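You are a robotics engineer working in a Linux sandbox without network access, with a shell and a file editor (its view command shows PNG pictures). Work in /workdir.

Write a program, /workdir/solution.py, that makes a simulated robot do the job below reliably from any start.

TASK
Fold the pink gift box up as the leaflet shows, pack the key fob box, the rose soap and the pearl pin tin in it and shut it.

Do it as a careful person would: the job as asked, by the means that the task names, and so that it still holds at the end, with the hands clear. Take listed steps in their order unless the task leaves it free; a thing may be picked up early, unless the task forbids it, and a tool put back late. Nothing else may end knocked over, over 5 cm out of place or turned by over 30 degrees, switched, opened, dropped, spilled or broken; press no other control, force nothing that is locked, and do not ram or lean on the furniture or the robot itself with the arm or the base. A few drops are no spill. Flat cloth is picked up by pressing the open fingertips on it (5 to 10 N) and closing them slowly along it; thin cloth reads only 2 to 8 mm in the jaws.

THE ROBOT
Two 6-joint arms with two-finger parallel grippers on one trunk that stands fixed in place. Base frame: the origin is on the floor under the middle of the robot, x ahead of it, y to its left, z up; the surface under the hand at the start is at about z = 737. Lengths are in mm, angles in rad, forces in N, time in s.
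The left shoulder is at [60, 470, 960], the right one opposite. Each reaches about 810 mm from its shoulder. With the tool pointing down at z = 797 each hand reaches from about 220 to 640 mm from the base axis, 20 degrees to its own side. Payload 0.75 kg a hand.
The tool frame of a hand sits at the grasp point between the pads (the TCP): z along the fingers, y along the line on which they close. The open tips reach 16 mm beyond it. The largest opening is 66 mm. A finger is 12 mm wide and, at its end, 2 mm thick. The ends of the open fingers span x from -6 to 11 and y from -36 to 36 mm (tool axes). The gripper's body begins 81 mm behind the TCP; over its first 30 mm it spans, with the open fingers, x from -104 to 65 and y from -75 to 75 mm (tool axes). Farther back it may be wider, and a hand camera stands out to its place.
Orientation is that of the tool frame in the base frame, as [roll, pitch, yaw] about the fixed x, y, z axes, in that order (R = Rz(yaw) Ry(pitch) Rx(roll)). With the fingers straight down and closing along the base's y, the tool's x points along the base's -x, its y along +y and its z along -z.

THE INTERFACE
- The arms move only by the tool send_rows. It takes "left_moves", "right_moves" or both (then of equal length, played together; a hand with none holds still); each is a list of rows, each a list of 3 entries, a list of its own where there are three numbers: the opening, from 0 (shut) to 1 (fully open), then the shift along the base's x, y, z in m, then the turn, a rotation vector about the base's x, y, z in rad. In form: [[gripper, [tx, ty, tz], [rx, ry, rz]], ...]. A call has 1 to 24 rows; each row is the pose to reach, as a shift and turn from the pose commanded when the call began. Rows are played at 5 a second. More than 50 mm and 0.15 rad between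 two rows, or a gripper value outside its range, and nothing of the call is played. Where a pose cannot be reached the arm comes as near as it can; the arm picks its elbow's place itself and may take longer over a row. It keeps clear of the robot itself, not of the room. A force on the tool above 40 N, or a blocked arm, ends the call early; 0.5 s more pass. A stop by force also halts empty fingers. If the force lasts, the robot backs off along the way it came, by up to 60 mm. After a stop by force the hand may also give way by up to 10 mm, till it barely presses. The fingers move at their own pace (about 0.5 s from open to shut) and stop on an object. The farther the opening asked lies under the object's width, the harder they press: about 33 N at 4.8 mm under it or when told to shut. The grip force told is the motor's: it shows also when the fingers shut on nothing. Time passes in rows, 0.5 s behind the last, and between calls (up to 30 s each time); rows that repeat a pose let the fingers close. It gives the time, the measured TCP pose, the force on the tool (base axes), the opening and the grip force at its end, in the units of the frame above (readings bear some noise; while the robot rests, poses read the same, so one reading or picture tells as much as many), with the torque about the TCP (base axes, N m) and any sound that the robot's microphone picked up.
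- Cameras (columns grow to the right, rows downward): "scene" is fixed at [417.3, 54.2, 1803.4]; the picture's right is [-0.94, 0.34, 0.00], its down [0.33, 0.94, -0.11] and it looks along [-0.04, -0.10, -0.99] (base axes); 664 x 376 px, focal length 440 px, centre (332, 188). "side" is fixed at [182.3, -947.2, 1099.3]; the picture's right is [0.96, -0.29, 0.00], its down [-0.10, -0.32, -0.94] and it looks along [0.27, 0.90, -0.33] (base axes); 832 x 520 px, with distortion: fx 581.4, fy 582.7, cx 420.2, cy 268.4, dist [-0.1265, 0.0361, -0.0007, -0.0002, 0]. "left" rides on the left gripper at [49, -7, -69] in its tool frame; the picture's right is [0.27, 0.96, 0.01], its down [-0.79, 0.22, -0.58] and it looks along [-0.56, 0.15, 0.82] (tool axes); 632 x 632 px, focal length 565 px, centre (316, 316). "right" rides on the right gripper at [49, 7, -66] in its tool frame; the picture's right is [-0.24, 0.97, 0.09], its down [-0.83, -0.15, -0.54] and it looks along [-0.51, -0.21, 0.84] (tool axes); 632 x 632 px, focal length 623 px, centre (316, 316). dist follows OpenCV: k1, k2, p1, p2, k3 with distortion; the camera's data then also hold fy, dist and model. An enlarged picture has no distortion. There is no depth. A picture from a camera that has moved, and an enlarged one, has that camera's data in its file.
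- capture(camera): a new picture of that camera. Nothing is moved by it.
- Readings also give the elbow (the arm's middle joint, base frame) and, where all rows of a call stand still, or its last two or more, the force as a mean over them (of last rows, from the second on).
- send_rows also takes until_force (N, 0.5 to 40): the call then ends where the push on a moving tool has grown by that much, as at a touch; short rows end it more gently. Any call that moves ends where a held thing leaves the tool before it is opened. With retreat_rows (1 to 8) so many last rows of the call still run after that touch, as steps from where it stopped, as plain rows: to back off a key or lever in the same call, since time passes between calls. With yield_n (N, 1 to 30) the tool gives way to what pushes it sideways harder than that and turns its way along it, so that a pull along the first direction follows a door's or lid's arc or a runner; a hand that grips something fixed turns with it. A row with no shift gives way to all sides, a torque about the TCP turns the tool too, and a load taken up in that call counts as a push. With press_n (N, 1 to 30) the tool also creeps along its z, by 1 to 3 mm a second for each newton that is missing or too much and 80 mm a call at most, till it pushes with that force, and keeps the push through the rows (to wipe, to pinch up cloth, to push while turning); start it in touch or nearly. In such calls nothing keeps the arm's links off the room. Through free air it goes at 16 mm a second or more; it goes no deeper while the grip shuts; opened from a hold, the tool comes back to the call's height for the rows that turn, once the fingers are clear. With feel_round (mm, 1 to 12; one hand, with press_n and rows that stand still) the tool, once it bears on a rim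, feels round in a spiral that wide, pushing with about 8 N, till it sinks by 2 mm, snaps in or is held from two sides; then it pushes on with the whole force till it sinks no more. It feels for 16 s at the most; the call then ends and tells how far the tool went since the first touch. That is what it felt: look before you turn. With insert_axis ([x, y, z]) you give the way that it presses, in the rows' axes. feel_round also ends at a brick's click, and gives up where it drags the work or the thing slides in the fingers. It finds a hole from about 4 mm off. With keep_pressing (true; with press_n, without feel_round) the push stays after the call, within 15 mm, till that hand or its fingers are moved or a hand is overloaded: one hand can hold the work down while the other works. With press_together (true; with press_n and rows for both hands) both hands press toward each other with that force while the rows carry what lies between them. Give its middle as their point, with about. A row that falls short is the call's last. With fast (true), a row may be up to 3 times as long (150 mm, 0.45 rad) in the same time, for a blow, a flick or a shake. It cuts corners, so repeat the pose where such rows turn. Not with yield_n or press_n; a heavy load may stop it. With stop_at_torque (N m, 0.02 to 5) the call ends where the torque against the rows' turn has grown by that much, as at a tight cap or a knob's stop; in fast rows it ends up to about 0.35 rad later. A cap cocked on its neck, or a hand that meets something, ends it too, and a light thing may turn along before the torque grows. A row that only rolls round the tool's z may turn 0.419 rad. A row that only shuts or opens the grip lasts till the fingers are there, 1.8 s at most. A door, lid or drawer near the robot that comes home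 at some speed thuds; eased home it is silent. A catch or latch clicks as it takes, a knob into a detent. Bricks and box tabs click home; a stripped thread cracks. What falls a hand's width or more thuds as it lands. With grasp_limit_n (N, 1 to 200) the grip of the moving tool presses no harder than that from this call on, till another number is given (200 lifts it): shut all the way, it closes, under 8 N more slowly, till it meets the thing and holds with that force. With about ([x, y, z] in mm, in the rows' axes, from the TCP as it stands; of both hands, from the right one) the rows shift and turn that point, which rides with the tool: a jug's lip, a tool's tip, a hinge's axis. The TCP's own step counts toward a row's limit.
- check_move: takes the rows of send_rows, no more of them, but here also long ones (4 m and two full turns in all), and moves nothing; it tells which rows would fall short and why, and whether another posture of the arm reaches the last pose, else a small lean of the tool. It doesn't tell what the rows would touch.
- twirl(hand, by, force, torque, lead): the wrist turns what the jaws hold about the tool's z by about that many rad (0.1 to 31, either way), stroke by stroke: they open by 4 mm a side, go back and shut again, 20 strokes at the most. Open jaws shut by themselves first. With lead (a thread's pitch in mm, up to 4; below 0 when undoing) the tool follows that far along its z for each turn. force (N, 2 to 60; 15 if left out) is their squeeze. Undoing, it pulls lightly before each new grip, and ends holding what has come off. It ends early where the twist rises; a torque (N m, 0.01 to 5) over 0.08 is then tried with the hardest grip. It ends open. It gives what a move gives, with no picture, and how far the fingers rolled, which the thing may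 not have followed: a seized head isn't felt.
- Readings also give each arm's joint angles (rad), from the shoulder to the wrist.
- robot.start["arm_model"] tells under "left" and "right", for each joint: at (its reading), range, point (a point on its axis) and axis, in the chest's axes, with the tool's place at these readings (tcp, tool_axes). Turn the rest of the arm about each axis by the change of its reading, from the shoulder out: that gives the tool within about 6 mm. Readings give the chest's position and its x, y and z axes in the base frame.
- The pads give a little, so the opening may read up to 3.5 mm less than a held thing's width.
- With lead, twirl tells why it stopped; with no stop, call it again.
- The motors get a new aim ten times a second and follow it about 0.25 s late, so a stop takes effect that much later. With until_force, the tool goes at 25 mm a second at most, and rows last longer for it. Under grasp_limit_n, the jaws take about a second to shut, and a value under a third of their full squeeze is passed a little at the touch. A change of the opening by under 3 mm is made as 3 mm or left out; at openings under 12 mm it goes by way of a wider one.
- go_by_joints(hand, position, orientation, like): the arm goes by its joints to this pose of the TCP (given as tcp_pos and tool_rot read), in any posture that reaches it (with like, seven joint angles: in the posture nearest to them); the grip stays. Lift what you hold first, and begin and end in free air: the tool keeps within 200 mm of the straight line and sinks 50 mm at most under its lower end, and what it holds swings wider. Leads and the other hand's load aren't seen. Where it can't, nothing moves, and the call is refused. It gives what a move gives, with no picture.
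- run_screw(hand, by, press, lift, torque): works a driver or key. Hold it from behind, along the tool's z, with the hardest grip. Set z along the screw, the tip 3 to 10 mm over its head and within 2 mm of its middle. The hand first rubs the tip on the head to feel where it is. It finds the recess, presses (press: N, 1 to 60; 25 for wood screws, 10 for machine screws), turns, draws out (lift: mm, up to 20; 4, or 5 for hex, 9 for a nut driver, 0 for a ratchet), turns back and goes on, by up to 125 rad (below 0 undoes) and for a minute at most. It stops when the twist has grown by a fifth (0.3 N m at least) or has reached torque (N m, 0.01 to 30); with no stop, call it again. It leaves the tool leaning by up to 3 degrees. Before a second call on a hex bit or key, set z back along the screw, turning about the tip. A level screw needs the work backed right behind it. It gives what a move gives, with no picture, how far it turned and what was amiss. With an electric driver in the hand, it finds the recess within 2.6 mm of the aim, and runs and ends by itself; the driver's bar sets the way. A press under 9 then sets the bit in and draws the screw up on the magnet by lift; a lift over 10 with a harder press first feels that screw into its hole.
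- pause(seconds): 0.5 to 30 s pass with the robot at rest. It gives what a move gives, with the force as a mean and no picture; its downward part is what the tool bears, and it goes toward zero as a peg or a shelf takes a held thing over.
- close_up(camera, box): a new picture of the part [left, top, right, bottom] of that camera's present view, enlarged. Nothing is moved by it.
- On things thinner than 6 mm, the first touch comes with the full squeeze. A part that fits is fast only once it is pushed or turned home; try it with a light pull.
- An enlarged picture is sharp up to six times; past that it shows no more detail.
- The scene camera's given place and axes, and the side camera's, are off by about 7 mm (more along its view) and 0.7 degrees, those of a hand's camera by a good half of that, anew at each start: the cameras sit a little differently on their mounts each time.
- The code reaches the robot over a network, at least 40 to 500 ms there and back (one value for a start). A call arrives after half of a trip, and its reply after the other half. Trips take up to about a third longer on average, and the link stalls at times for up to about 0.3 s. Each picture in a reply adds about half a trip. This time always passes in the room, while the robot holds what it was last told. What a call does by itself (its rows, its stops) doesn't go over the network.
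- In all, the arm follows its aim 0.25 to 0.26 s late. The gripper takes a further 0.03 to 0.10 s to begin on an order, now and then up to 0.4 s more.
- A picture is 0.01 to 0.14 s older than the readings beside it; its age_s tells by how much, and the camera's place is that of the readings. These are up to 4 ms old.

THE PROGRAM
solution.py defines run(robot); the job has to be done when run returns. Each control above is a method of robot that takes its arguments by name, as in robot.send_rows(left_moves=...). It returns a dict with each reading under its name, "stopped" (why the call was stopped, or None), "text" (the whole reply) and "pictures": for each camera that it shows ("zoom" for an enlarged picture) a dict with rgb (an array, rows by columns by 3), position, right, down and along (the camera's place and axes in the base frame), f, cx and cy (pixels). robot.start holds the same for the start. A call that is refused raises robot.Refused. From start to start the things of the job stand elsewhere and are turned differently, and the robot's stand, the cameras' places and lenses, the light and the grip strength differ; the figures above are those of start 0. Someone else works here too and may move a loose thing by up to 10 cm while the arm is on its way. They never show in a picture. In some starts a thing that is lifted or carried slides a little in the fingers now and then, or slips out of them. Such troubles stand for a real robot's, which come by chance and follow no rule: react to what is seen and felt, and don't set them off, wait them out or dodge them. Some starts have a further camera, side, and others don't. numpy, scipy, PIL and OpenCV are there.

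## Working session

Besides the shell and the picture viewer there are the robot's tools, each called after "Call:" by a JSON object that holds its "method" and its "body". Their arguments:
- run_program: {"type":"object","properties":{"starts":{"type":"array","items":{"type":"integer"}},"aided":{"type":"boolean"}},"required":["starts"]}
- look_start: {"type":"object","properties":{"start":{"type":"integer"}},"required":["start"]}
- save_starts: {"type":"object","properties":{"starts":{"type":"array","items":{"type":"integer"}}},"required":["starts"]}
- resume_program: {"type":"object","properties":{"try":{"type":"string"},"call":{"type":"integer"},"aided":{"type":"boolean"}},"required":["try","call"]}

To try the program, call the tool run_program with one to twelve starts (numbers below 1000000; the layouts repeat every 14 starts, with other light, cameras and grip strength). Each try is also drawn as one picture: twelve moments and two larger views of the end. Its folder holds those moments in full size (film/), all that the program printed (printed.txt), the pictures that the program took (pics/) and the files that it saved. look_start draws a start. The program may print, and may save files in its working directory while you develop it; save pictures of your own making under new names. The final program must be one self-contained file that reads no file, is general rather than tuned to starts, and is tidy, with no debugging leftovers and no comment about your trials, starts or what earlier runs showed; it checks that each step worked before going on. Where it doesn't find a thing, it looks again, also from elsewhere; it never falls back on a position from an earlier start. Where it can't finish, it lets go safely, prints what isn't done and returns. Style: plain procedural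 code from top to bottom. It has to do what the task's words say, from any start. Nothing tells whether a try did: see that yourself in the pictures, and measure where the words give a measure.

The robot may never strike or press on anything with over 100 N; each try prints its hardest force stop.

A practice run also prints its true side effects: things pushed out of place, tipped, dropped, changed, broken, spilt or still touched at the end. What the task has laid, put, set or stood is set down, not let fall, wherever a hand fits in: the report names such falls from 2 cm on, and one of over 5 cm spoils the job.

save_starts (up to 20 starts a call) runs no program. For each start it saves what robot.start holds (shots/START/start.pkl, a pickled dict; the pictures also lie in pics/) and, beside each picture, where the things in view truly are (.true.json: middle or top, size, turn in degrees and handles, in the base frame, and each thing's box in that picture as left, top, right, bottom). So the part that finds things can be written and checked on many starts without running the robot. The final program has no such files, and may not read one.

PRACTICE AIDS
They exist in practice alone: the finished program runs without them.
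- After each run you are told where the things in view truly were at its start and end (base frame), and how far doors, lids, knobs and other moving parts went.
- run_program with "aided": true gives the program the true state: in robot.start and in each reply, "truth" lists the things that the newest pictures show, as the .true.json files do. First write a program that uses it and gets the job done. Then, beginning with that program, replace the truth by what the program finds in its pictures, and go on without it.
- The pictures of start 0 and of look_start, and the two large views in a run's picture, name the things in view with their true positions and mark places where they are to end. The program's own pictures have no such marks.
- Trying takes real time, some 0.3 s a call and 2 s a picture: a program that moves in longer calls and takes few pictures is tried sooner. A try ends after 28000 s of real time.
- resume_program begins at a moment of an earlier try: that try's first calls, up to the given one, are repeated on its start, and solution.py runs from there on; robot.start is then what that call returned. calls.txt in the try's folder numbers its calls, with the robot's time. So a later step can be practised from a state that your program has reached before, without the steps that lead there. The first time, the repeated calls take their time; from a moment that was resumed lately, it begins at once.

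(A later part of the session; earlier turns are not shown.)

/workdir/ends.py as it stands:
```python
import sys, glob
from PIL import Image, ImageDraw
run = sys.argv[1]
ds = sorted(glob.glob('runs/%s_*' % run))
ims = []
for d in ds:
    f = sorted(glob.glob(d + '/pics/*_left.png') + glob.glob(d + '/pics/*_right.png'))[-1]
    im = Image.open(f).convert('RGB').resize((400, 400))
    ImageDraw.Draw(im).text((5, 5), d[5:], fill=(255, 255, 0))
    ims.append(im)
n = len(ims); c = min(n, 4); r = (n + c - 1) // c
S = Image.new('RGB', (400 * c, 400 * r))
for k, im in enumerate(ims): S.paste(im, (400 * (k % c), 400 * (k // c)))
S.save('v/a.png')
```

Call:
{"method": "run_program", "body": {"starts": [63,1013,1002,1003,60,61,62,66]}}

```text
start 63: the program ran to its end; ended at 1205 s after 660 calls; force stops 0; side effects: none; picture: runs/107_start63/film.png
truly, at the start (base frame, mm): pink gift box middle [326.0, -194.0, 737.0], turned 157.0 degrees; key fob box middle [377.0, 89.0, 746.0], turned 172.0 degrees; pink gift box inside top [325.0, -196.0, 738.0], turned 157.0 degrees; rose soap middle [537.0, -26.0, 745.0], turned 16.0 degrees; pearl pin tin middle [529.0, -186.0, 745.0], turned 82.0 degrees; pink gift box left back ear middle [387.0, -337.0, 737.0], turned to 0.0 degrees (shut 90.0, open 0.0); box leaflet middle [521.0, -542.0, 868.0], turned -131.0 degrees; pink gift box left lid wing middle [336.0, -432.0, 737.0], turned to 0.0 degrees (shut 90.0, open 0.0); pink gift box left side middle [430.0, -238.0, 737.0], turned to -0.0 degrees (shut 90.0, open 0.0); pink gift box inner wall middle [391.0, -40.0, 737.0], turned to -0.0 degrees (shut 90.0, open 0.0); pink gift box back wall middle [283.0, -294.0, 737.0], turned to -0.0 degrees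 (shut 90.0, open 0.0); pink gift box wall top middle [380.0, -67.0, 737.0], turned to -0.0 degrees (shut 90.0, open 0.0); pink gift box right front ear middle [264.0, -51.0, 737.0], turned to -0.0 degrees (shut 90.0, open 0.0); pink gift box lid middle [243.0, -388.0, 737.0], turned to 0.0 degrees (shut 90.0, open 0.0); pink gift box front wall middle [368.0, -94.0, 737.0], turned to -0.0 degrees (shut 90.0, open 0.0); pink gift box lid flap middle [204.0, -479.0, 737.0], turned to 0.0 degrees (shut 90.0, open 0.0)
truly, at the end (base frame, mm): pink gift box middle [348.0, 15.0, 737.0], turned 179.0 degrees; key fob box middle [382.0, 19.0, 749.0], turned 89.0 degrees; pink gift box inside top [348.0, 13.0, 738.0], turned 179.0 degrees; rose soap middle [314.0, 39.0, 748.0], turned 178.0 degrees; pearl pin tin middle [317.0, -28.0, 748.0], turned 118.0 degrees; box leaflet middle [521.0, -542.0, 868.0], turned -131.0 degrees
truly, parts that move: pink gift box left back ear turns from 90 (shut) to 0 (open) degrees: 0 at the start, -52.3 to 156.2 on the way, 89.5 at the end; pink gift box left lid wing turns from 90 (shut) to 0 (open) degrees: 0 at the start, 0 to 151.4 on the way, 88 at the end; pink gift box left side turns from 90 (shut) to 0 (open) degrees: -0 at the start, -0 to 156.2 on the way, 89.3 at the end; pink gift box inner wall turns from 90 (shut) to 0 (open) degrees: -0 at the start, -0 to 132.5 on the way, 102.4 at the end; pink gift box back wall turns from 90 (shut) to 0 (open) degrees: -0 at the start, -2 to 90.5 on the way, 89 at the end; pink gift box wall top turns from 90 (shut) to 0 (open) degrees: -0 at the start, -0.1 to 80.1 on the way, 76.6 at the end; pink gift box right front ear turns from 90 (shut) to 0 (open) degrees: -0 at the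 start, -75.2 to 157.6 on the way, 89.6 at the end; pink gift box lid turns from 90 (shut) to 0 (open) degrees: 0 at the start, -6.1 to 91.4 on the way, 91.4 at the end
The box is folded, packed and shut.

start 1013: the program ran to its end; ended at 1067 s after 498 calls; force stops 0; side effects: none; picture: runs/107_start1013/film.png
truly, at the start (base frame, mm): pink gift box middle [409.0, -80.0, 735.0], turned 147.0 degrees; key fob box middle [277.0, 271.0, 743.0], turned 113.0 degrees; pink gift box inside top [409.0, -82.0, 736.0], turned 147.0 degrees; rose soap middle [412.0, 236.0, 743.0], turned -78.0 degrees; pearl pin tin middle [502.0, 215.0, 743.0], turned 73.0 degrees; pink gift box back wall middle [351.0, -171.0, 735.0], turned to -0.0 degrees (shut 90.0, open 0.0); pink gift box left side middle [504.0, -142.0, 735.0], turned to -0.0 degrees (shut 90.0, open 0.0); pink gift box left back ear middle [446.0, -232.0, 735.0], turned to 0.0 degrees (shut 90.0, open 0.0); pink gift box right side middle [314.0, -19.0, 735.0], turned to -0.0 degrees (shut 90.0, open 0.0); pink gift box right back ear middle [256.0, -109.0, 735.0], turned to 0.0 degrees (shut 90.0, open 0.0); pink gift box front wall middle [468.0, 11.0, 735.0], turned to -0.0 degrees (shut 90.0, open 0.0); pink gift box lid middle [295.0, -258.0, 735.0], turned to 0.0 degrees (shut 90.0, open 0.0); pink gift box wall top middle [484.0, 36.0, 735.0], turned to -0.0 degrees (shut 90.0, open 0.0); pink gift box left front ear middle [563.0, -51.0, 735.0], turned to -0.0 degrees (shut 90.0, open 0.0); pink gift box right front ear middle [373.0, 71.0, 735.0], turned to -0.0 degrees (shut 90.0, open 0.0); pink gift box left lid wing middle [379.0, -316.0, 735.0], turned to 0.0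 degrees (shut 90.0, open 0.0)
truly, at the end (base frame, mm): pink gift box middle [352.0, 14.0, 735.0], turned -179.0 degrees; key fob box middle [387.0, 14.0, 746.0], turned 91.0 degrees; pink gift box inside top [353.0, 12.0, 736.0], turned -179.0 degrees; rose soap middle [321.0, 41.0, 746.0], turned 0.0 degrees; pearl pin tin middle [321.0, -24.0, 746.0], turned 43.0 degrees; grey plug middle [321.0, -551.0, 739.0], turned -2.0 degrees
truly, parts that move: pink gift box back wall turns from 90 (shut) to 0 (open) degrees: -0 at the start, -1.9 to 90.5 on the way, 87.6 at the end; pink gift box left side turns from 90 (shut) to 0 (open) degrees: -0 at the start, -0 to 157.8 on the way, 89.7 at the end; pink gift box left back ear turns from 90 (shut) to 0 (open) degrees: 0 at the start, -57.2 to 155.3 on the way, 89.5 at the end; pink gift box right side turns from 90 (shut) to 0 (open) degrees: -0 at the start, -0 to 152.3 on the way, 89.4 at the end; pink gift box right back ear turns from 90 (shut) to 0 (open) degrees: 0 at the start, -39.6 to 154 on the way, 89.5 at the end; pink gift box front wall turns from 90 (shut) to 0 (open) degrees: -0 at the start, -5.1 to 90.6 on the way, 89.6 at the end; pink gift box lid turns from 90 (shut) to 0 (open) degrees: 0 at the start, -7.5 to 92.9 on the way, 92.9 at the end; pink gift box wall top turns from 90 (shut) to 0 (open) degrees: -0 at the start, -0.1 to 80.3 on the way, 76.6 at the end
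The box is folded, packed and shut.

start 1002: the program ran to its end; ended at 1112 s after 531 calls; force stops 0; side effects: none; picture: runs/107_start1002/film.png
truly, at the start (base frame, mm): pink gift box middle [423.0, -93.0, 734.0], turned -143.0 degrees; key fob box middle [589.0, 160.0, 742.0], turned 51.0 degrees; pink gift box inside top [424.0, -95.0, 735.0], turned -143.0 degrees; rose soap middle [327.0, 167.0, 743.0], turned 11.0 degrees; pearl pin tin middle [529.0, 56.0, 741.0], turned -84.0 degrees; pink gift box right side middle [332.0, -161.0, 734.0], turned to 0.0 degrees (shut 90.0, open 0.0); pink gift box back wall middle [488.0, -180.0, 734.0], turned to -0.0 degrees (shut 90.0, open 0.0); pink gift box right back ear middle [397.0, -247.0, 734.0], turned to 0.0 degrees (shut 90.0, open 0.0); pink gift box front wall middle [358.0, -7.0, 734.0], turned to -0.0 degrees (shut 90.0, open 0.0); pink gift box right front ear middle [268.0, -75.0, 734.0], turned to -0.0 degrees (shut 90.0, open 0.0); pink gift box wall top middle [340.0, 17.0, 734.0], turned to -0.0 degrees (shut 90.0, open 0.0); pink gift box left side middle [514.0, -26.0, 734.0], turned to -0.0 degrees (shut 90.0, open 0.0); pink gift box inner wall middle [323.0, 41.0, 734.0], turned to -0.0 degrees (shut 90.0, open 0.0); pink gift box left back ear middle [578.0, -112.0, 734.0], turned to 0.0 degrees (shut 90.0, open 0.0); pink gift box left front ear middle [449.0, 60.0, 734.0], turned to -0.0 degrees (shut 90.0, open 0.0); pink gift box lid middle [549.0, -263.0, 734.0], turned to 0.0 degrees (shut 90.0, open 0.0)
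truly, at the end (base frame, mm): pink gift box middle [354.0, 14.0, 734.0], turned 180.0 degrees; key fob box middle [388.0, 17.0, 745.0], turned 90.0 degrees; pink gift box inside top [354.0, 12.0, 735.0], turned 180.0 degrees; rose soap middle [322.0, 38.0, 746.0], turned -2.0 degrees; pearl pin tin middle [320.0, -19.0, 744.0], turned -135.0 degrees; grey plug middle [406.0, -715.0, 738.0], turned 0.0 degrees
truly, parts that move: pink gift box right side turns from 90 (shut) to 0 (open) degrees: 0 at the start, 0 to 154 on the way, 89.4 at the end; pink gift box back wall turns from 90 (shut) to 0 (open) degrees: -0 at the start, -1.9 to 90.5 on the way, 87.7 at the end; pink gift box right back ear turns from 90 (shut) to 0 (open) degrees: 0 at the start, -44.1 to 155.5 on the way, 89.8 at the end; pink gift box front wall turns from 90 (shut) to 0 (open) degrees: -0 at the start, -2.1 to 90.6 on the way, 89.6 at the end; pink gift box right front ear turns from 90 (shut) to 0 (open) degrees: -0 at the start, -44 to 156.7 on the way, 89.6 at the end; pink gift box wall top turns from 90 (shut) to 0 (open) degrees: -0 at the start, -0.1 to 80.3 on the way, 76.7 at the end; pink gift box left side turns from 90 (shut) to 0 (open) degrees: -0 at the start, -0 to 159.2 on the way, 89.5 at the end; pink gift box inner wall turns from 90 (shut) to 0 (open) degrees: -0 at the start, -0 to 132.3 on the way, 102.3 at the end
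The box is folded, packed and shut.

start 1003: the program ran to its end; ended at 1049 s after 547 calls; force stops 0; side effects: none; picture: runs/107_start1003/film.png
truly, at the start (base frame, mm): pink gift box middle [404.0, -90.0, 733.0], turned 17.0 degrees; key fob box middle [476.0, 358.0, 741.0], turned -176.0 degrees; pink gift box inside top [404.0, -88.0, 735.0], turned 17.0 degrees; rose soap middle [387.0, 352.0, 742.0], turned -89.0 degrees; pearl pin tin middle [265.0, 401.0, 741.0], turned 35.0 degrees; pink gift box back wall middle [372.0, 13.0, 733.0], turned to -0.0 degrees (shut 90.0, open 0.0); pink gift box left back ear middle [264.0, -21.0, 733.0], turned to 0.0 degrees (shut 90.0, open 0.0); pink gift box left side middle [296.0, -124.0, 733.0], turned to -0.0 degrees (shut 90.0, open 0.0); pink gift box lid middle [341.0, 112.0, 733.0], turned to 0.0 degrees (shut 90.0, open 0.0); pink gift box right back ear middle [480.0, 47.0, 733.0], turned to 0.0 degrees (shut 90.0, open 0.0); pink gift box left lid wing middle [242.0, 84.0, 733.0], turned to 0.0 degrees (shut 90.0, open 0.0); pink gift box right side middle [512.0, -56.0, 733.0], turned to -0.0 degrees (shut 90.0, open 0.0); pink gift box front wall middle [437.0, -193.0, 733.0], turned to -0.0 degrees (shut 90.0, open 0.0); pink gift box lid flap middle [311.0, 205.0, 733.0], turned to 0.0 degrees (shut 90.0, open 0.0); pink gift box left front ear middle [329.0, -226.0, 733.0], turned to -0.0 degrees (shut 90.0, open 0.0); pink gift box right lid wing middle [438.0, 146.0, 733.0], turned to 0.0 degrees (shut 90.0, open 0.0)
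truly, at the end (base frame, mm): pink gift box middle [349.0, 14.0, 733.0], turned 0.0 degrees; key fob box middle [381.0, 22.0, 744.0], turned 90.0 degrees; pink gift box inside top [349.0, 15.0, 735.0], turned 0.0 degrees; rose soap middle [315.0, -9.0, 745.0], turned 0.0 degrees; pearl pin tin middle [317.0, 54.0, 744.0], turned -35.0 degrees; grey plug middle [340.0, -465.0, 738.0], turned 1.0 degrees
truly, parts that move: pink gift box back wall turns from 90 (shut) to 0 (open) degrees: -0 at the start, -2.7 to 90.5 on the way, 88.9 at the end; pink gift box left back ear turns from 90 (shut) to 0 (open) degrees: 0 at the start, -32 to 155.3 on the way, 89.5 at the end; pink gift box left side turns from 90 (shut) to 0 (open) degrees: -0 at the start, -0 to 149.9 on the way, 89.4 at the end; pink gift box lid turns from 90 (shut) to 0 (open) degrees: 0 at the start, -9.6 to 92.2 on the way, 92.2 at the end; pink gift box right back ear turns from 90 (shut) to 0 (open) degrees: 0 at the start, -58.4 to 157.3 on the way, 89.5 at the end; pink gift box left lid wing turns from 90 (shut) to 0 (open) degrees: 0 at the start, 0 to 149 on the way, 88 at the end; pink gift box right side turns from 90 (shut) to 0 (open) degrees: -0 at the start, -0 to 158.5 on the way, 89.4 at the end; pink gift box front wall turns from 90 (shut) to 0 (open) degrees: -0 at the start, -6.5 to 90.6 on the way, 89.6 at the end
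The box is folded, packed and shut.

start 60: the program ran to its end; ended at 960 s after 480 calls; force stops 0; side effects: none; picture: runs/107_start60/film.png
truly, at the start (base frame, mm): pink gift box middle [395.0, -13.0, 735.0], turned -179.0 degrees; key fob box middle [404.0, 385.0, 743.0], turned 174.0 degrees; pink gift box inside top [395.0, -15.0, 737.0], turned -179.0 degrees; rose soap middle [523.0, 276.0, 743.0], turned -164.0 degrees; pearl pin tin middle [251.0, 241.0, 743.0], turned 58.0 degrees; pink gift box right side middle [282.0, -16.0, 735.0], turned to -0.0 degrees (shut 90.0, open 0.0); pink gift box back wall middle [397.0, -121.0, 735.0], turned to -0.0 degrees (shut 90.0, open 0.0); pink gift box right back ear middle [284.0, -123.0, 735.0], turned to 0.0 degrees (shut 90.0, open 0.0); pink gift box front wall middle [393.0, 95.0, 735.0], turned to -0.0 degrees (shut 90.0, open 0.0); pink gift box right front ear middle [280.0, 92.0, 735.0], turned to -0.0 degrees (shut 90.0, open 0.0); pink gift box left side middle [508.0, -11.0, 735.0], turned to -0.0 degrees (shut 90.0, open 0.0); pink gift box wall top middle [392.0, 125.0, 735.0], turned to -0.0 degrees (shut 90.0, open 0.0); pink gift box left back ear middle [510.0, -118.0, 735.0], turned to 0.0 degrees (shut 90.0, open 0.0); pink gift box inner wall middle [391.0, 154.0, 735.0], turned to -0.0 degrees (shut 90.0, open 0.0); pink gift box lid middle [399.0, -224.0, 735.0], turned to 0.0 degrees (shut 90.0, open 0.0); pink gift box left front ear middle [506.0, 97.0, 735.0], turned to -0.0 degrees (shut 90.0, open 0.0)
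truly, at the end (base frame, mm): pink gift box middle [361.0, 15.0, 735.0], turned -178.0 degrees; key fob box middle [393.0, 18.0, 746.0], turned 92.0 degrees; pink gift box inside top [361.0, 13.0, 737.0], turned -178.0 degrees; rose soap middle [330.0, 38.0, 746.0], turned -178.0 degrees; pearl pin tin middle [329.0, -27.0, 746.0], turned 149.0 degrees; grey plug middle [339.0, -504.0, 740.0], turned 1.0 degrees
truly, parts that move: pink gift box right side turns from 90 (shut) to 0 (open) degrees: -0 at the start, -0 to 151.9 on the way, 89.4 at the end; pink gift box back wall turns from 90 (shut) to 0 (open) degrees: -0 at the start, -1.9 to 90.5 on the way, 87.8 at the end; pink gift box right back ear turns from 90 (shut) to 0 (open) degrees: 0 at the start, -40.4 to 153.4 on the way, 89.5 at the end; pink gift box front wall turns from 90 (shut) to 0 (open) degrees: -0 at the start, -2.1 to 90.6 on the way, 89.6 at the end; pink gift box right front ear turns from 90 (shut) to 0 (open) degrees: -0 at the start, -39.6 to 155.5 on the way, 89.6 at the end; pink gift box left side turns from 90 (shut) to 0 (open) degrees: -0 at the start, -0 to 162.4 on the way, 89.4 at the end; pink gift box wall top turns from 90 (shut) to 0 (open) degrees: -0 at the start, -0 to 80.6 on the way, 77.1 at the end; pink gift box left back ear turns from 90 (shut) to 0 (open) degrees: 0 at the start, -75 to 155.4 on the way, 89.5 at the end
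The box is folded, packed and shut.

start 61: the program ran to its end; ended at 1119 s after 490 calls; force stops 0; side effects: none; picture: runs/107_start61/film.png
truly, at the start (base frame, mm): pink gift box middle [409.0, -80.0, 735.0], turned 147.0 degrees; key fob box middle [277.0, 271.0, 743.0], turned 112.0 degrees; pink gift box inside top [409.0, -82.0, 736.0], turned 147.0 degrees; rose soap middle [412.0, 236.0, 743.0], turned -78.0 degrees; pearl pin tin middle [502.0, 215.0, 743.0], turned 73.0 degrees; pink gift box right side middle [314.0, -19.0, 735.0], turned to -0.0 degrees (shut 90.0, open 0.0); pink gift box right back ear middle [256.0, -109.0, 735.0], turned to 0.0 degrees (shut 90.0, open 0.0); pink gift box back wall middle [351.0, -171.0, 735.0], turned to -0.0 degrees (shut 90.0, open 0.0); pink gift box right front ear middle [373.0, 71.0, 735.0], turned to -0.0 degrees (shut 90.0, open 0.0); pink gift box front wall middle [468.0, 11.0, 735.0], turned to -0.0 degrees (shut 90.0, open 0.0); pink gift box wall top middle [485.0, 36.0, 735.0], turned to -0.0 degrees (shut 90.0, open 0.0); pink gift box left side middle [504.0, -142.0, 735.0], turned to -0.0 degrees (shut 90.0, open 0.0); pink gift box right lid wing middle [207.0, -205.0, 735.0], turned to 0.0 degrees (shut 90.0, open 0.0); pink gift box left back ear middle [446.0, -232.0, 735.0], turned to 0.0 degrees (shut 90.0, open 0.0); pink gift box lid middle [295.0, -258.0, 735.0], turned to 0.0 degrees (shut 90.0, open 0.0); pink gift box inner wall middle [500.0, 60.0, 735.0], turned to -0.0 degrees (shut 90.0, open 0.0)
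truly, at the end (base frame, mm): pink gift box middle [351.0, 9.0, 735.0], turned -178.0 degrees; key fob box middle [385.0, 11.0, 746.0], turned 92.0 degrees; pink gift box inside top [351.0, 8.0, 736.0], turned -178.0 degrees; rose soap middle [322.0, 31.0, 746.0], turned 2.0 degrees; pearl pin tin middle [320.0, -29.0, 746.0], turned 45.0 degrees; grey plug middle [321.0, -551.0, 739.0], turned -2.0 degrees
truly, parts that move: pink gift box right side turns from 90 (shut) to 0 (open) degrees: -0 at the start, -0 to 153.5 on the way, 89.3 at the end; pink gift box right back ear turns from 90 (shut) to 0 (open) degrees: 0 at the start, -44 to 156.2 on the way, 89.5 at the end; pink gift box back wall turns from 90 (shut) to 0 (open) degrees: -0 at the start, -2.4 to 90.5 on the way, 88.6 at the end; pink gift box right front ear turns from 90 (shut) to 0 (open) degrees: -0 at the start, -44 to 158.9 on the way, 89.6 at the end; pink gift box front wall turns from 90 (shut) to 0 (open) degrees: -0 at the start, -5.2 to 90.6 on the way, 89.6 at the end; pink gift box wall top turns from 90 (shut) to 0 (open) degrees: -0 at the start, -0.1 to 80.3 on the way, 77 at the end; pink gift box left side turns from 90 (shut) to 0 (open) degrees: -0 at the start, -0 to 159.4 on the way, 90 at the end; pink gift box right lid wing turns from 90 (shut) to 0 (open) degrees: 0 at the start, 0 to 150.9 on the way, 88 at the end
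The box is folded, packed and shut.

start 62: the program ran to its end; ended at 1026 s after 519 calls; force stops 0; side effects: none; picture: runs/107_start62/film.png
truly, at the start (base frame, mm): pink gift box middle [419.0, -78.0, 734.0], turned 160.0 degrees; key fob box middle [519.0, 208.0, 742.0], turned 58.0 degrees; pink gift box inside top [419.0, -79.0, 736.0], turned 160.0 degrees; rose soap middle [421.0, 330.0, 742.0], turned 118.0 degrees; pearl pin tin middle [294.0, 162.0, 742.0], turned 143.0 degrees; pink gift box right side middle [313.0, -40.0, 734.0], turned to -0.0 degrees (shut 90.0, open 0.0); pink gift box inner wall middle [475.0, 80.0, 734.0], turned to -0.0 degrees (shut 90.0, open 0.0); pink gift box right front ear middle [349.0, 61.0, 734.0], turned to -0.0 degrees (shut 90.0, open 0.0); pink gift box right back ear middle [277.0, -141.0, 734.0], turned to 0.0 degrees (shut 90.0, open 0.0); pink gift box wall top middle [466.0, 52.0, 734.0], turned to -0.0 degrees (shut 90.0, open 0.0); pink gift box front wall middle [456.0, 24.0, 734.0], turned to -0.0 degrees (shut 90.0, open 0.0); pink gift box back wall middle [383.0, -180.0, 734.0], turned to -0.0 degrees (shut 90.0, open 0.0); pink gift box right lid wing middle [251.0, -246.0, 734.0], turned to 0.0 degrees (shut 90.0, open 0.0); pink gift box left side middle [526.0, -116.0, 734.0], turned to -0.0 degrees (shut 90.0, open 0.0); pink gift box left front ear middle [562.0, -14.0, 734.0], turned to -0.0 degrees (shut 90.0, open 0.0); pink gift box lid middle [349.0, -277.0, 734.0], turned to -0.0 degrees (shut 90.0, open 0.0)
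truly, at the end (base frame, mm): pink gift box middle [360.0, 16.0, 734.0], turned -179.0 degrees; key fob box middle [393.0, 14.0, 745.0], turned 91.0 degrees; pink gift box inside top [360.0, 14.0, 736.0], turned -179.0 degrees; rose soap middle [330.0, 40.0, 745.0], turned -179.0 degrees; pearl pin tin middle [328.0, -25.0, 745.0], turned -158.0 degrees; grey plug middle [460.0, -582.0, 739.0], turned 5.0 degrees
truly, parts that move: pink gift box right side turns from 90 (shut) to 0 (open) degrees: -0 at the start, -0 to 154.3 on the way, 89.3 at the end; pink gift box inner wall turns from 90 (shut) to 0 (open) degrees: -0 at the start, -0 to 130.9 on the way, 104.2 at the end; pink gift box right front ear turns from 90 (shut) to 0 (open) degrees: -0 at the start, -45.6 to 159.7 on the way, 89.6 at the end; pink gift box right back ear turns from 90 (shut) to 0 (open) degrees: 0 at the start, -44.8 to 156.8 on the way, 89.6 at the end; pink gift box wall top turns from 90 (shut) to 0 (open) degrees: -0 at the start, -0.1 to 80.3 on the way, 74.7 at the end; pink gift box front wall turns from 90 (shut) to 0 (open) degrees: -0 at the start, -1.7 to 90.6 on the way, 89.7 at the end; pink gift box back wall turns from 90 (shut) to 0 (open) degrees: -0 at the start, -1.9 to 90.5 on the way, 88.5 at the end; pink gift box right lid wing turns from 90 (shut) to 0 (open) degrees: 0 at the start, 0 to 149.9 on the way, 88 at the end
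The box is folded, packed and shut.

start 66: the program ran to its end; ended at 1122 s after 489 calls; force stops 0; side effects: none; picture: runs/107_start66/film.png
truly, at the start (base frame, mm): pink gift box middle [401.0, -68.0, 739.0], turned 150.0 degrees; key fob box middle [507.0, 230.0, 747.0], turned -21.0 degrees; pink gift box inside top [400.0, -70.0, 740.0], turned 150.0 degrees; rose soap middle [295.0, 312.0, 747.0], turned 125.0 degrees; pearl pin tin middle [400.0, 308.0, 746.0], turned 67.0 degrees; pink gift box right side middle [303.0, -12.0, 739.0], turned to -0.0 degrees (shut 90.0, open 0.0); pink gift box right front ear middle [357.0, 81.0, 739.0], turned to -0.0 degrees (shut 90.0, open 0.0); pink gift box front wall middle [455.0, 26.0, 739.0], turned to -0.0 degrees (shut 90.0, open 0.0); pink gift box right back ear middle [250.0, -105.0, 739.0], turned to 0.0 degrees (shut 90.0, open 0.0); pink gift box back wall middle [347.0, -162.0, 739.0], turned to -0.0 degrees (shut 90.0, open 0.0); pink gift box wall top middle [470.0, 51.0, 739.0], turned to -0.0 degrees (shut 90.0, open 0.0); pink gift box inner wall middle [485.0, 77.0, 739.0], turned to -0.0 degrees (shut 90.0, open 0.0); pink gift box left side middle [499.0, -125.0, 739.0], turned to -0.0 degrees (shut 90.0, open 0.0); pink gift box left front ear middle [553.0, -31.0, 739.0], turned to -0.0 degrees (shut 90.0, open 0.0); pink gift box left back ear middle [446.0, -218.0, 739.0], turned to 0.0 degrees (shut 90.0, open 0.0); pink gift box right lid wing middle [206.0, -204.0, 739.0], turned to 0.0 degrees (shut 90.0, open 0.0)
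truly, at the end (base frame, mm): pink gift box middle [359.0, 10.0, 739.0], turned -179.0 degrees; key fob box middle [393.0, 17.0, 750.0], turned -89.0 degrees; pink gift box inside top [359.0, 8.0, 740.0], turned -179.0 degrees; rose soap middle [326.0, 33.0, 750.0], turned -179.0 degrees; pearl pin tin middle [326.0, -27.0, 749.0], turned 78.0 degrees
truly, parts that move: pink gift box right side turns from 90 (shut) to 0 (open) degrees: -0 at the start, -0 to 152.5 on the way, 89.3 at the end; pink gift box right front ear turns from 90 (shut) to 0 (open) degrees: -0 at the start, -39 to 155.8 on the way, 89.6 at the end; pink gift box front wall turns from 90 (shut) to 0 (open) degrees: -0 at the start, -2 to 90.6 on the way, 89.6 at the end; pink gift box right back ear turns from 90 (shut) to 0 (open) degrees: 0 at the start, -39.3 to 154.2 on the way, 89.7 at the end; pink gift box back wall turns from 90 (shut) to 0 (open) degrees: -0 at the start, -1.9 to 90.5 on the way, 90.2 at the end; pink gift box wall top turns from 90 (shut) to 0 (open) degrees: -0 at the start, -0.1 to 79.6 on the way, 76.3 at the end; pink gift box inner wall turns from 90 (shut) to 0 (open) degrees: -0 at the start, -0 to 132.8 on the way, 102.7 at the end; pink gift box left side turns from 90 (shut) to 0 (open) degrees: -0 at the start, -0 to 155.9 on the way, 89.9 at the end
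The box is folded, packed and shut.
```

```bash
cd /workdir && python3 ends.py 107 && cp final_solution.py final_107.py
```

```text
(no output)
```

View /workdir/v/a.png

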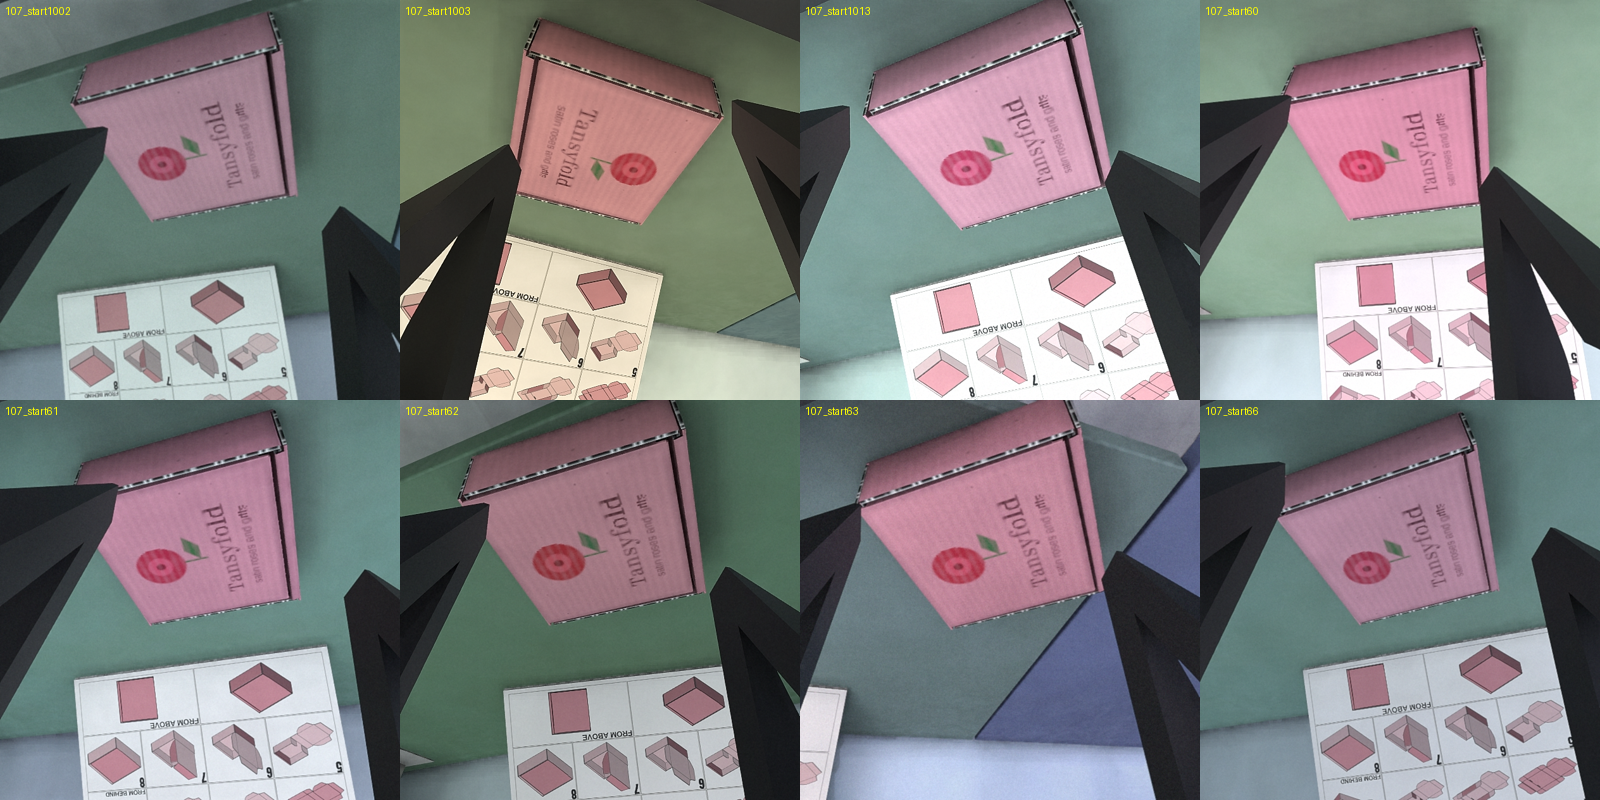

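```bash
cd /workdir && cmp solution.py final_107.py && sed -n 1,330p solution.py
```

```text
"""Fold the pink mailer box, pack the three gifts and shut it."""
import re

import cv2
import numpy as np
from scipy.optimize import least_squares
from scipy.spatial.transform import Rotation

HANDS = ('left', 'right')
OTHER = {'left': 'right', 'right': 'left'}
X, Y, Z = np.eye(3)
TABLE = 737.0  # rough height of the table; the calibration finds the true one

# What the program knows at the moment: readings, commands, calibration, box.
S = {}


def require(good, trouble):
    if not good:
        raise RuntimeError(trouble)


# ---------------------------------------------------------------- geometry

def unit(v):
    return np.asarray(v, float) / np.linalg.norm(v)


def rot(v):
    return cv2.Rodrigues(np.asarray(v, float))[0]


def rvec(R):
    return Rotation.from_matrix(R).as_rotvec()


def turn(axis, degrees):
    return rot(np.radians(degrees) * np.asarray(axis, float))


def cross(a, b):
    return np.array([a[1] * b[2] - a[2] * b[1], a[2] * b[0] - a[0] * b[2], a[0] * b[1] - a[1] * b[0]])


def frame(z, x):
    """Tool axes with the fingers along z and the tool's x as near to x as can be."""
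    z = unit(z)
    x = unit(x - z * (z @ x))
    return np.column_stack([x, cross(z, x), z])


# ---------------------------------------------------------------- the arms

MIRROR = {'left': -1.0, 'right': 1.0}
SHOULDER = {'left': np.array([60.0, 470.0, 960.0]), 'right': np.array([60.0, -470.0, 960.0])}
UPPER, BEND, FORE, WRIST = 305.85, 0.1960, 300.0, 199.8
FLANGE = np.array([[0.0, 0.0, 1.0], [0.0, 1.0, 0.0], [-1.0, 0.0, 0.0]])
TIP = np.array([3.0, 0.0, 15.0])  # middle of the fingers' ends, in tool axes
OPENING = 66.0
# How far friction lets each joint trail its command, and how far it sags per N m.
SLACK = np.radians([0.13, 0.72, 0.38, 0.14, 0.18, 0.15])
SAG = np.radians([0.0, 0.125, 0.14, 0.6, 0.28, 2.0])
STIFFNESS = np.array([100.0, 265.0, 227.0, 78.0, 37.0, 10.4])  # N m per rad
# Points on the outside of a hand, from its fingertips in the tool's axes: fingers, rail, cameras, wrist.
HULL = np.array([(x, side * (28 + 0.4 * d), -d) for d in range(6, 96, 6) for x in (5 + 0.18 * d, -5 - 0.42 * d) for side in (1, -1)] +
                [(x, y, -d) for x in (-35, 25) for y in range(-75, 76, 25) for d in (95, 125)] +
                [(x, y, -d) for x, d in ((62, 85), (62, 105), (-65, 110), (-95, 110), (-120, 125), (-120, 155)) for y in (-25, 0, 25)] +
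                [(x, y, -d) for x in (-40, 30) for y in (-35, 35) for d in (160, 200, 240)])


def fk(h, q):
    """TCP and tool axes for six joint angles."""
    R = rot(MIRROR[h] * q[0] * Z)
    p = SHOULDER[h] + R @ rot((q[1] + BEND) * Y)[:, 2] * UPPER
    R = R @ rot((q[1] + q[2] - np.pi / 2) * Y)
    p = p + R[:, 0] * FORE
    R = R @ rot(MIRROR[h] * q[3] * X) @ rot(q[4] * Y) @ rot(MIRROR[h] * q[5] * X)
    return p + R[:, 0] * WRIST, R @ FLANGE


def ik(h, p, R):
    """Joint angles, elbow up, for a pose of the TCP."""
    m = MIRROR[h]
    w = p - WRIST * R[:, 2] - SHOULDER[h]
    d = np.clip(np.linalg.norm(w), 50, UPPER + FORE - 0.01)
    yaw = np.arctan2(w[1], w[0])
    lean = np.arctan2(np.hypot(w[0], w[1]), w[2]) - np.arccos((UPPER**2 + d**2 - FORE**2) / (2 * UPPER * d)) - BEND
    elbow = np.pi - np.arccos((UPPER**2 + FORE**2 - d**2) / (2 * UPPER * FORE)) + BEND
    M = (rot(yaw * Z) @ rot((lean + elbow - np.pi / 2) * Y)).T @ R @ FLANGE.T
    return np.array([m * yaw, lean, elbow, m * np.arctan2(M[1, 0], -M[2, 0]),
                     np.arccos(np.clip(M[0, 0], -1, 1)), m * np.arctan2(M[0, 1], M[0, 2])])


def sag(h, q):
    """How far the arm's weight turns each joint past its command."""
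    def energy(q):
        p, R = fk(h, q)
        return 9.81e-3 * (1.35 * p[2] - 193.4 * R[2, 2] - 9 * R[2, 0] + 260 * np.cos(q[1] + BEND))
    here = energy(q)
    return SAG * np.array([0.0] + [(here - energy(q + 1e-4 * e)) / 1e-4 for e in np.eye(6)[1:]])


def read_pose(h, reply=None):
    reply = reply or S['reply']
    return np.array(reply[h + '_tcp_pos'], float), Rotation.from_euler('xyz', reply[h + '_tool_rot']).as_matrix()


def tip_pose(h, q):
    """True place of the fingertips, and the tool's axes, at these joint readings."""
    p, R = fk(h, q + S['offset'][h])
    return p + R @ TIP, R


def tip_joints(h, tip, R, force=None):
    """Joint readings for a fingertip pose; with a force, the aim that makes the tips press so there."""
    q = ik(h, tip - R @ TIP, R) - S['offset'][h]
    if force is None or not np.any(force):
        return q
    here = tip_pose(h, q)[0]
    levers = np.array([tip_pose(h, q + 1e-4 * e)[0] - here for e in np.eye(6)]) * 10
    return q + levers @ force / STIFFNESS


def tip_now(h):
    return tip_pose(h, ik(h, *read_pose(h)))[0]


def aim(h):
    """The fingertip pose that the hand was last sent to."""
    return S['goal'][h][:2]


def take_over(h):
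    """Make the hand's present pose the one that further moves begin from."""
    q = ik(h, *read_pose(h))
    S['aim'][h] = S['rest'][h] = q
    S['drag'][h], S['bias'][h], S['free bias'][h] = np.zeros((3, 6))
    S['command'][h] = fk(h, q - 0.5 * sag(h, q))
    S['goal'][h] = tip_pose(h, q) + (np.zeros(3),)


def begin(robot):
    S.clear()
    S.update(robot=robot, reply=robot.start, aim={}, rest={}, goal={}, drag={}, bias={}, command={}, mount={}, fingers={},
             offset={h: np.zeros(6) for h in HANDS}, grip={h: 1.0 for h in HANDS})
    S.update({'free bias': {}}, scene=np.zeros(6), whole=view_of(robot.start, 'scene'), table={}, gifts={},
             clicks=0, carrier=None, swung=False, angle=dict.fromkeys(PANELS, 0.0))
    for h in HANDS:
        take_over(h)


def commands(h, path):
    """Poses to command so that the soft joints follow the path of (joints, grip, whether it bears down)."""
    out = []
    for q, grip, load in path:
        S['drag'][h] = np.clip(S['drag'][h] + (q - S['aim'][h]) / 6e-4, -1, 1)
        if load:
            S['drag'][h][1] = 1
        S['aim'][h], S['grip'][h] = q, grip
        out.append(fk(h, q - sag(h, q) + SLACK * S['drag'][h] - S['bias'][h]) + (grip,))
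    return out


def split_long_rows(poses, longest=48):
    """Put rows in between wherever a step is longer than the robot takes."""
    last = dict(S['command'])
    out = {h: [] for h in poses}
    for row in zip(*poses.values()):
        steps = [(p - last[h][0], rvec(R @ last[h][1].T)) for h, (p, R, _) in zip(poses, row)]
        n = 1 + int(max(max(np.linalg.norm(d) / longest, np.linalg.norm(w) / 0.145) for d, w in steps))
        for h, (p, R, grip), (d, w) in zip(poses, row, steps):
            out[h] += [(last[h][0] + d * k / n, rot(w * k / n) @ last[h][1], grip) for k in range(1, n + 1)]
            last[h] = p, R
    return out


def send(poses, **options):
    """One call of rows to these poses."""
    for h, part in poses.items():
        p0, R0 = S['command'][h]
        options[h + '_moves'] = [[float(g), ((p - p0) / 1000).tolist(), rvec(R @ R0.T).tolist()] for p, R, g in part]
        S['command'][h] = part[-1][:2]
    S['reply'] = S['robot'].send_rows(**options)
    S['clicks'] += S['reply']['text'].count('click')


def learn_miss(h):
    """Correct further commands by the hand's present miss. A joint that has not stirred takes up its slack first."""
    q, drag = ik(h, *read_pose(h)), S['drag'][h]
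    miss = 0.8 * (q - S['aim'][h])
    S['drag'][h] = np.where(np.abs(q - S['rest'][h]) < 8e-4, np.clip(drag - miss / SLACK, -1, 1), drag)
    S['bias'][h], S['rest'][h] = S['bias'][h] + miss + SLACK * (S['drag'][h] - drag), q


def drive(paths, exact, rest=1, **options):
    """Play paths of the hands. The miss of the hands named in exact is learnt at the end.

    After a stop, a hand that only held on takes up its hold again; a stop of a moving hand is an error."""
    n = max(len(path) for path in paths.values()) + rest
    poses = split_long_rows({h: commands(h, (path + path[-1:] * n)[:n]) for h, path in paths.items()})
    stops = 0
    while any(poses.values()):
        send({h: poses[h][:20] for h in poses}, **options)
        done, stopped = 20, S['reply']['stopped'] or ''
        short = [float(mm) + 50 * float(rad) for mm, rad in re.findall(r'short by ([\d.]+) mm and ([\d.]+)', S['reply']['text'])]
        if stopped:
            done, stops = int(re.search(r'row (\d+)', stopped + 'row 20')[1]), stops + 1
            idle = {h: [S['command'][h] + (S['grip'][h],)] for h in HANDS if h not in poses}
            S['command'] = {h: read_pose(h) for h in HANDS}
            if idle:
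                send(split_long_rows(idle, 8))
        if stops > 2 or max(short, default=0) > 6 or 'left the tool' not in stopped and any(h + ' hand' in stopped for h in poses):
            for h in poses:
                take_over(h)
            raise RuntimeError(stopped or 'a pose is out of reach')
        poses = split_long_rows({h: poses[h][done:] for h in poses})
    for h in exact:
        learn_miss(h)


def to(tip=None, axes=None, grip=None, force=(0, 0, 0)):
    """A way point; what is left out stays as it is, but for the force."""
    return tip, axes, grip, np.array(force, float)


def line(h, points, speed):
    """Path of (joints, grip) along straight lines through way points, or through places of the tips."""
    (p0, R0, f0), grip = S['goal'][h], S['grip'][h]
    path = []
    for point in points:
        p, R, g, f = point if isinstance(point, tuple) else to(point)
        p, R, grip = p0 if p is None else p, R0 if R is None else R, grip if g is None else g
        w = rvec(R @ R0.T)
        n = 1 + int(max(np.linalg.norm(p - p0) * 5 / speed, np.linalg.norm(w) / 0.13, np.linalg.norm(f - f0) / 6))
        for t in np.arange(1, n + 1) / n:
            path.append((tip_joints(h, p0 + (p - p0) * t, rot(w * t) @ R0, f0 + (f - f0) * t), grip, f[2] < 0))
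        p0, R0, f0 = S['goal'][h] = p, R, f
    return path


def move(h, *points, speed=160):
    """Move a hand through the air."""
    drive({h: line(h, points, speed)}, [h], rest=2)
    S['free bias'][h] = S['bias'][h]


def insist(h, *points, speed=50):
    """Move a hand against a resistance: what it falls short by is added to its next move."""
    drive({h: line(h, points, speed)}, [h], rest=2)


def push(h, *points, speed=50, **options):
    """Move a hand that is, or comes, in touch with something."""
    drive({h: line(h, points, speed)}, [], **options)


def effort(h):
    """The force at the fingertips that the learnt miss stands for."""
    q = S['aim'][h]
    levers = np.array([tip_pose(h, q + 1e-4 * e)[0] - tip_pose(h, q)[0] for e in np.eye(6)]) * 10
    return np.linalg.lstsq(levers, -S['bias'][h] * STIFFNESS, rcond=None)[0]


def relax(h):
    """Forget the miss that a hand has learnt while it pushed on something."""
    S['bias'][h] = S['free bias'][h]


def swing(goals, grip=None):
    """Take hands by their joints to poses (tip, axes) in the free air, where their readings tell what is commanded."""
    paths = {}
    for h, (tip, R) in goals.items():
        q0, q1 = S['aim'][h], tip_joints(h, tip, R)
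        n = 2 + int(max(np.linalg.norm(tip - aim(h)[0]) / 38, np.abs(q1 - q0).max() / 0.12))
        paths[h] = [(q0 + (q1 - q0) * k / n, S['grip'][h] if grip is None else grip, False) for k in range(1, n + 1)]
        S['goal'][h] = tip, R, np.zeros(3)
    drive(paths, [], rest=3)
    for h in goals:
        q = S['rest'][h] = ik(h, *read_pose(h))
        S['command'][h] = fk(h, q - sag(h, q) + SLACK * S['drag'][h])
        S['bias'][h] = S['free bias'][h] = np.zeros(6)


def heading(h, p):
    """Level direction from a shoulder to a point."""
    return unit((p - SHOULDER[h]) * [1, 1, 0])


def park(*hands):
    """Take hands up and aside, out of the scene camera's view of the work."""
    places = {h: SHOULDER[h] + [230, -150 * MIRROR[h], 90] for h in hands}
    swing({h: (p, frame(-Z, -heading(h, p))) for h, p in places.items()})


def strain(h, tip, R):
    """0 for a pose that the arm takes with ease, over 1 for one that it should not be sent to."""
    joints = tip_joints(h, tip, R)
    q, (p, axes) = np.degrees(joints), fk(h, joints)
    x, _, z = (p + (TIP + HULL) @ axes.T).T
    to_base = np.hypot(np.maximum(0, x - 180), np.maximum(0, np.abs(z - 811) - 22)).min()
    return max(0, (22 - to_base) / 9, (75 - q[2]) / 40, (q[2] - 150) / 18, (q[1] - 48) / 19, (40 - q[4]) / 24, (q[4] - 105) / 16,
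               (abs(q[3]) - 90) / 50, (abs(q[5]) - 145) / 24)


def easiest(h, poses, tilts=range(-25, 26, 5), liked=0):
    """The turn of the tool, by half a roll or about its closing line, with which these poses are the easiest."""
    choices = []
    for roll in (0, 180):
        for tilt in tilts:
            change = turn(Y, tilt) @ turn(Z, roll)
            rolls = [tip_joints(h, p, R @ change)[5] for p, R in poses]
            worst = max(strain(h, p, R @ change) for p, R in poses) + 5 * (np.abs(np.diff(rolls + rolls[-1:])).max() > np.pi)
            choices.append((2 * worst**2 + abs(tilt - liked) / 60 + np.abs(rolls).mean() / 10, change))
    return min(choices, key=lambda c: c[0])[1]


def together(speed=50, exact=(), **points):
    """Move both hands at once, each through its own way points, so that they end together."""
    paths = {h: line(h, points[h], speed) for h in points}
    n = max(len(path) for path in paths.values())
    drive({h: [path[k * len(path) // n] for k in range(n)] for h, path in paths.items()}, exact, rest=1 + bool(exact))


# ---------------------------------------------------------------- pictures

def view_of(reply, name):
    """A reply's picture with its camera; a hand's camera also in the tool's axes."""
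    pic = reply['pictures'][name]
    axes = Rotation.from_matrix(np.column_stack([pic['right'], pic['down'], pic['along']])).as_matrix()
    rgb = cv2.GaussianBlur(np.asarray(pic['rgb'], np.float32), (0, 0), 0.9)
```

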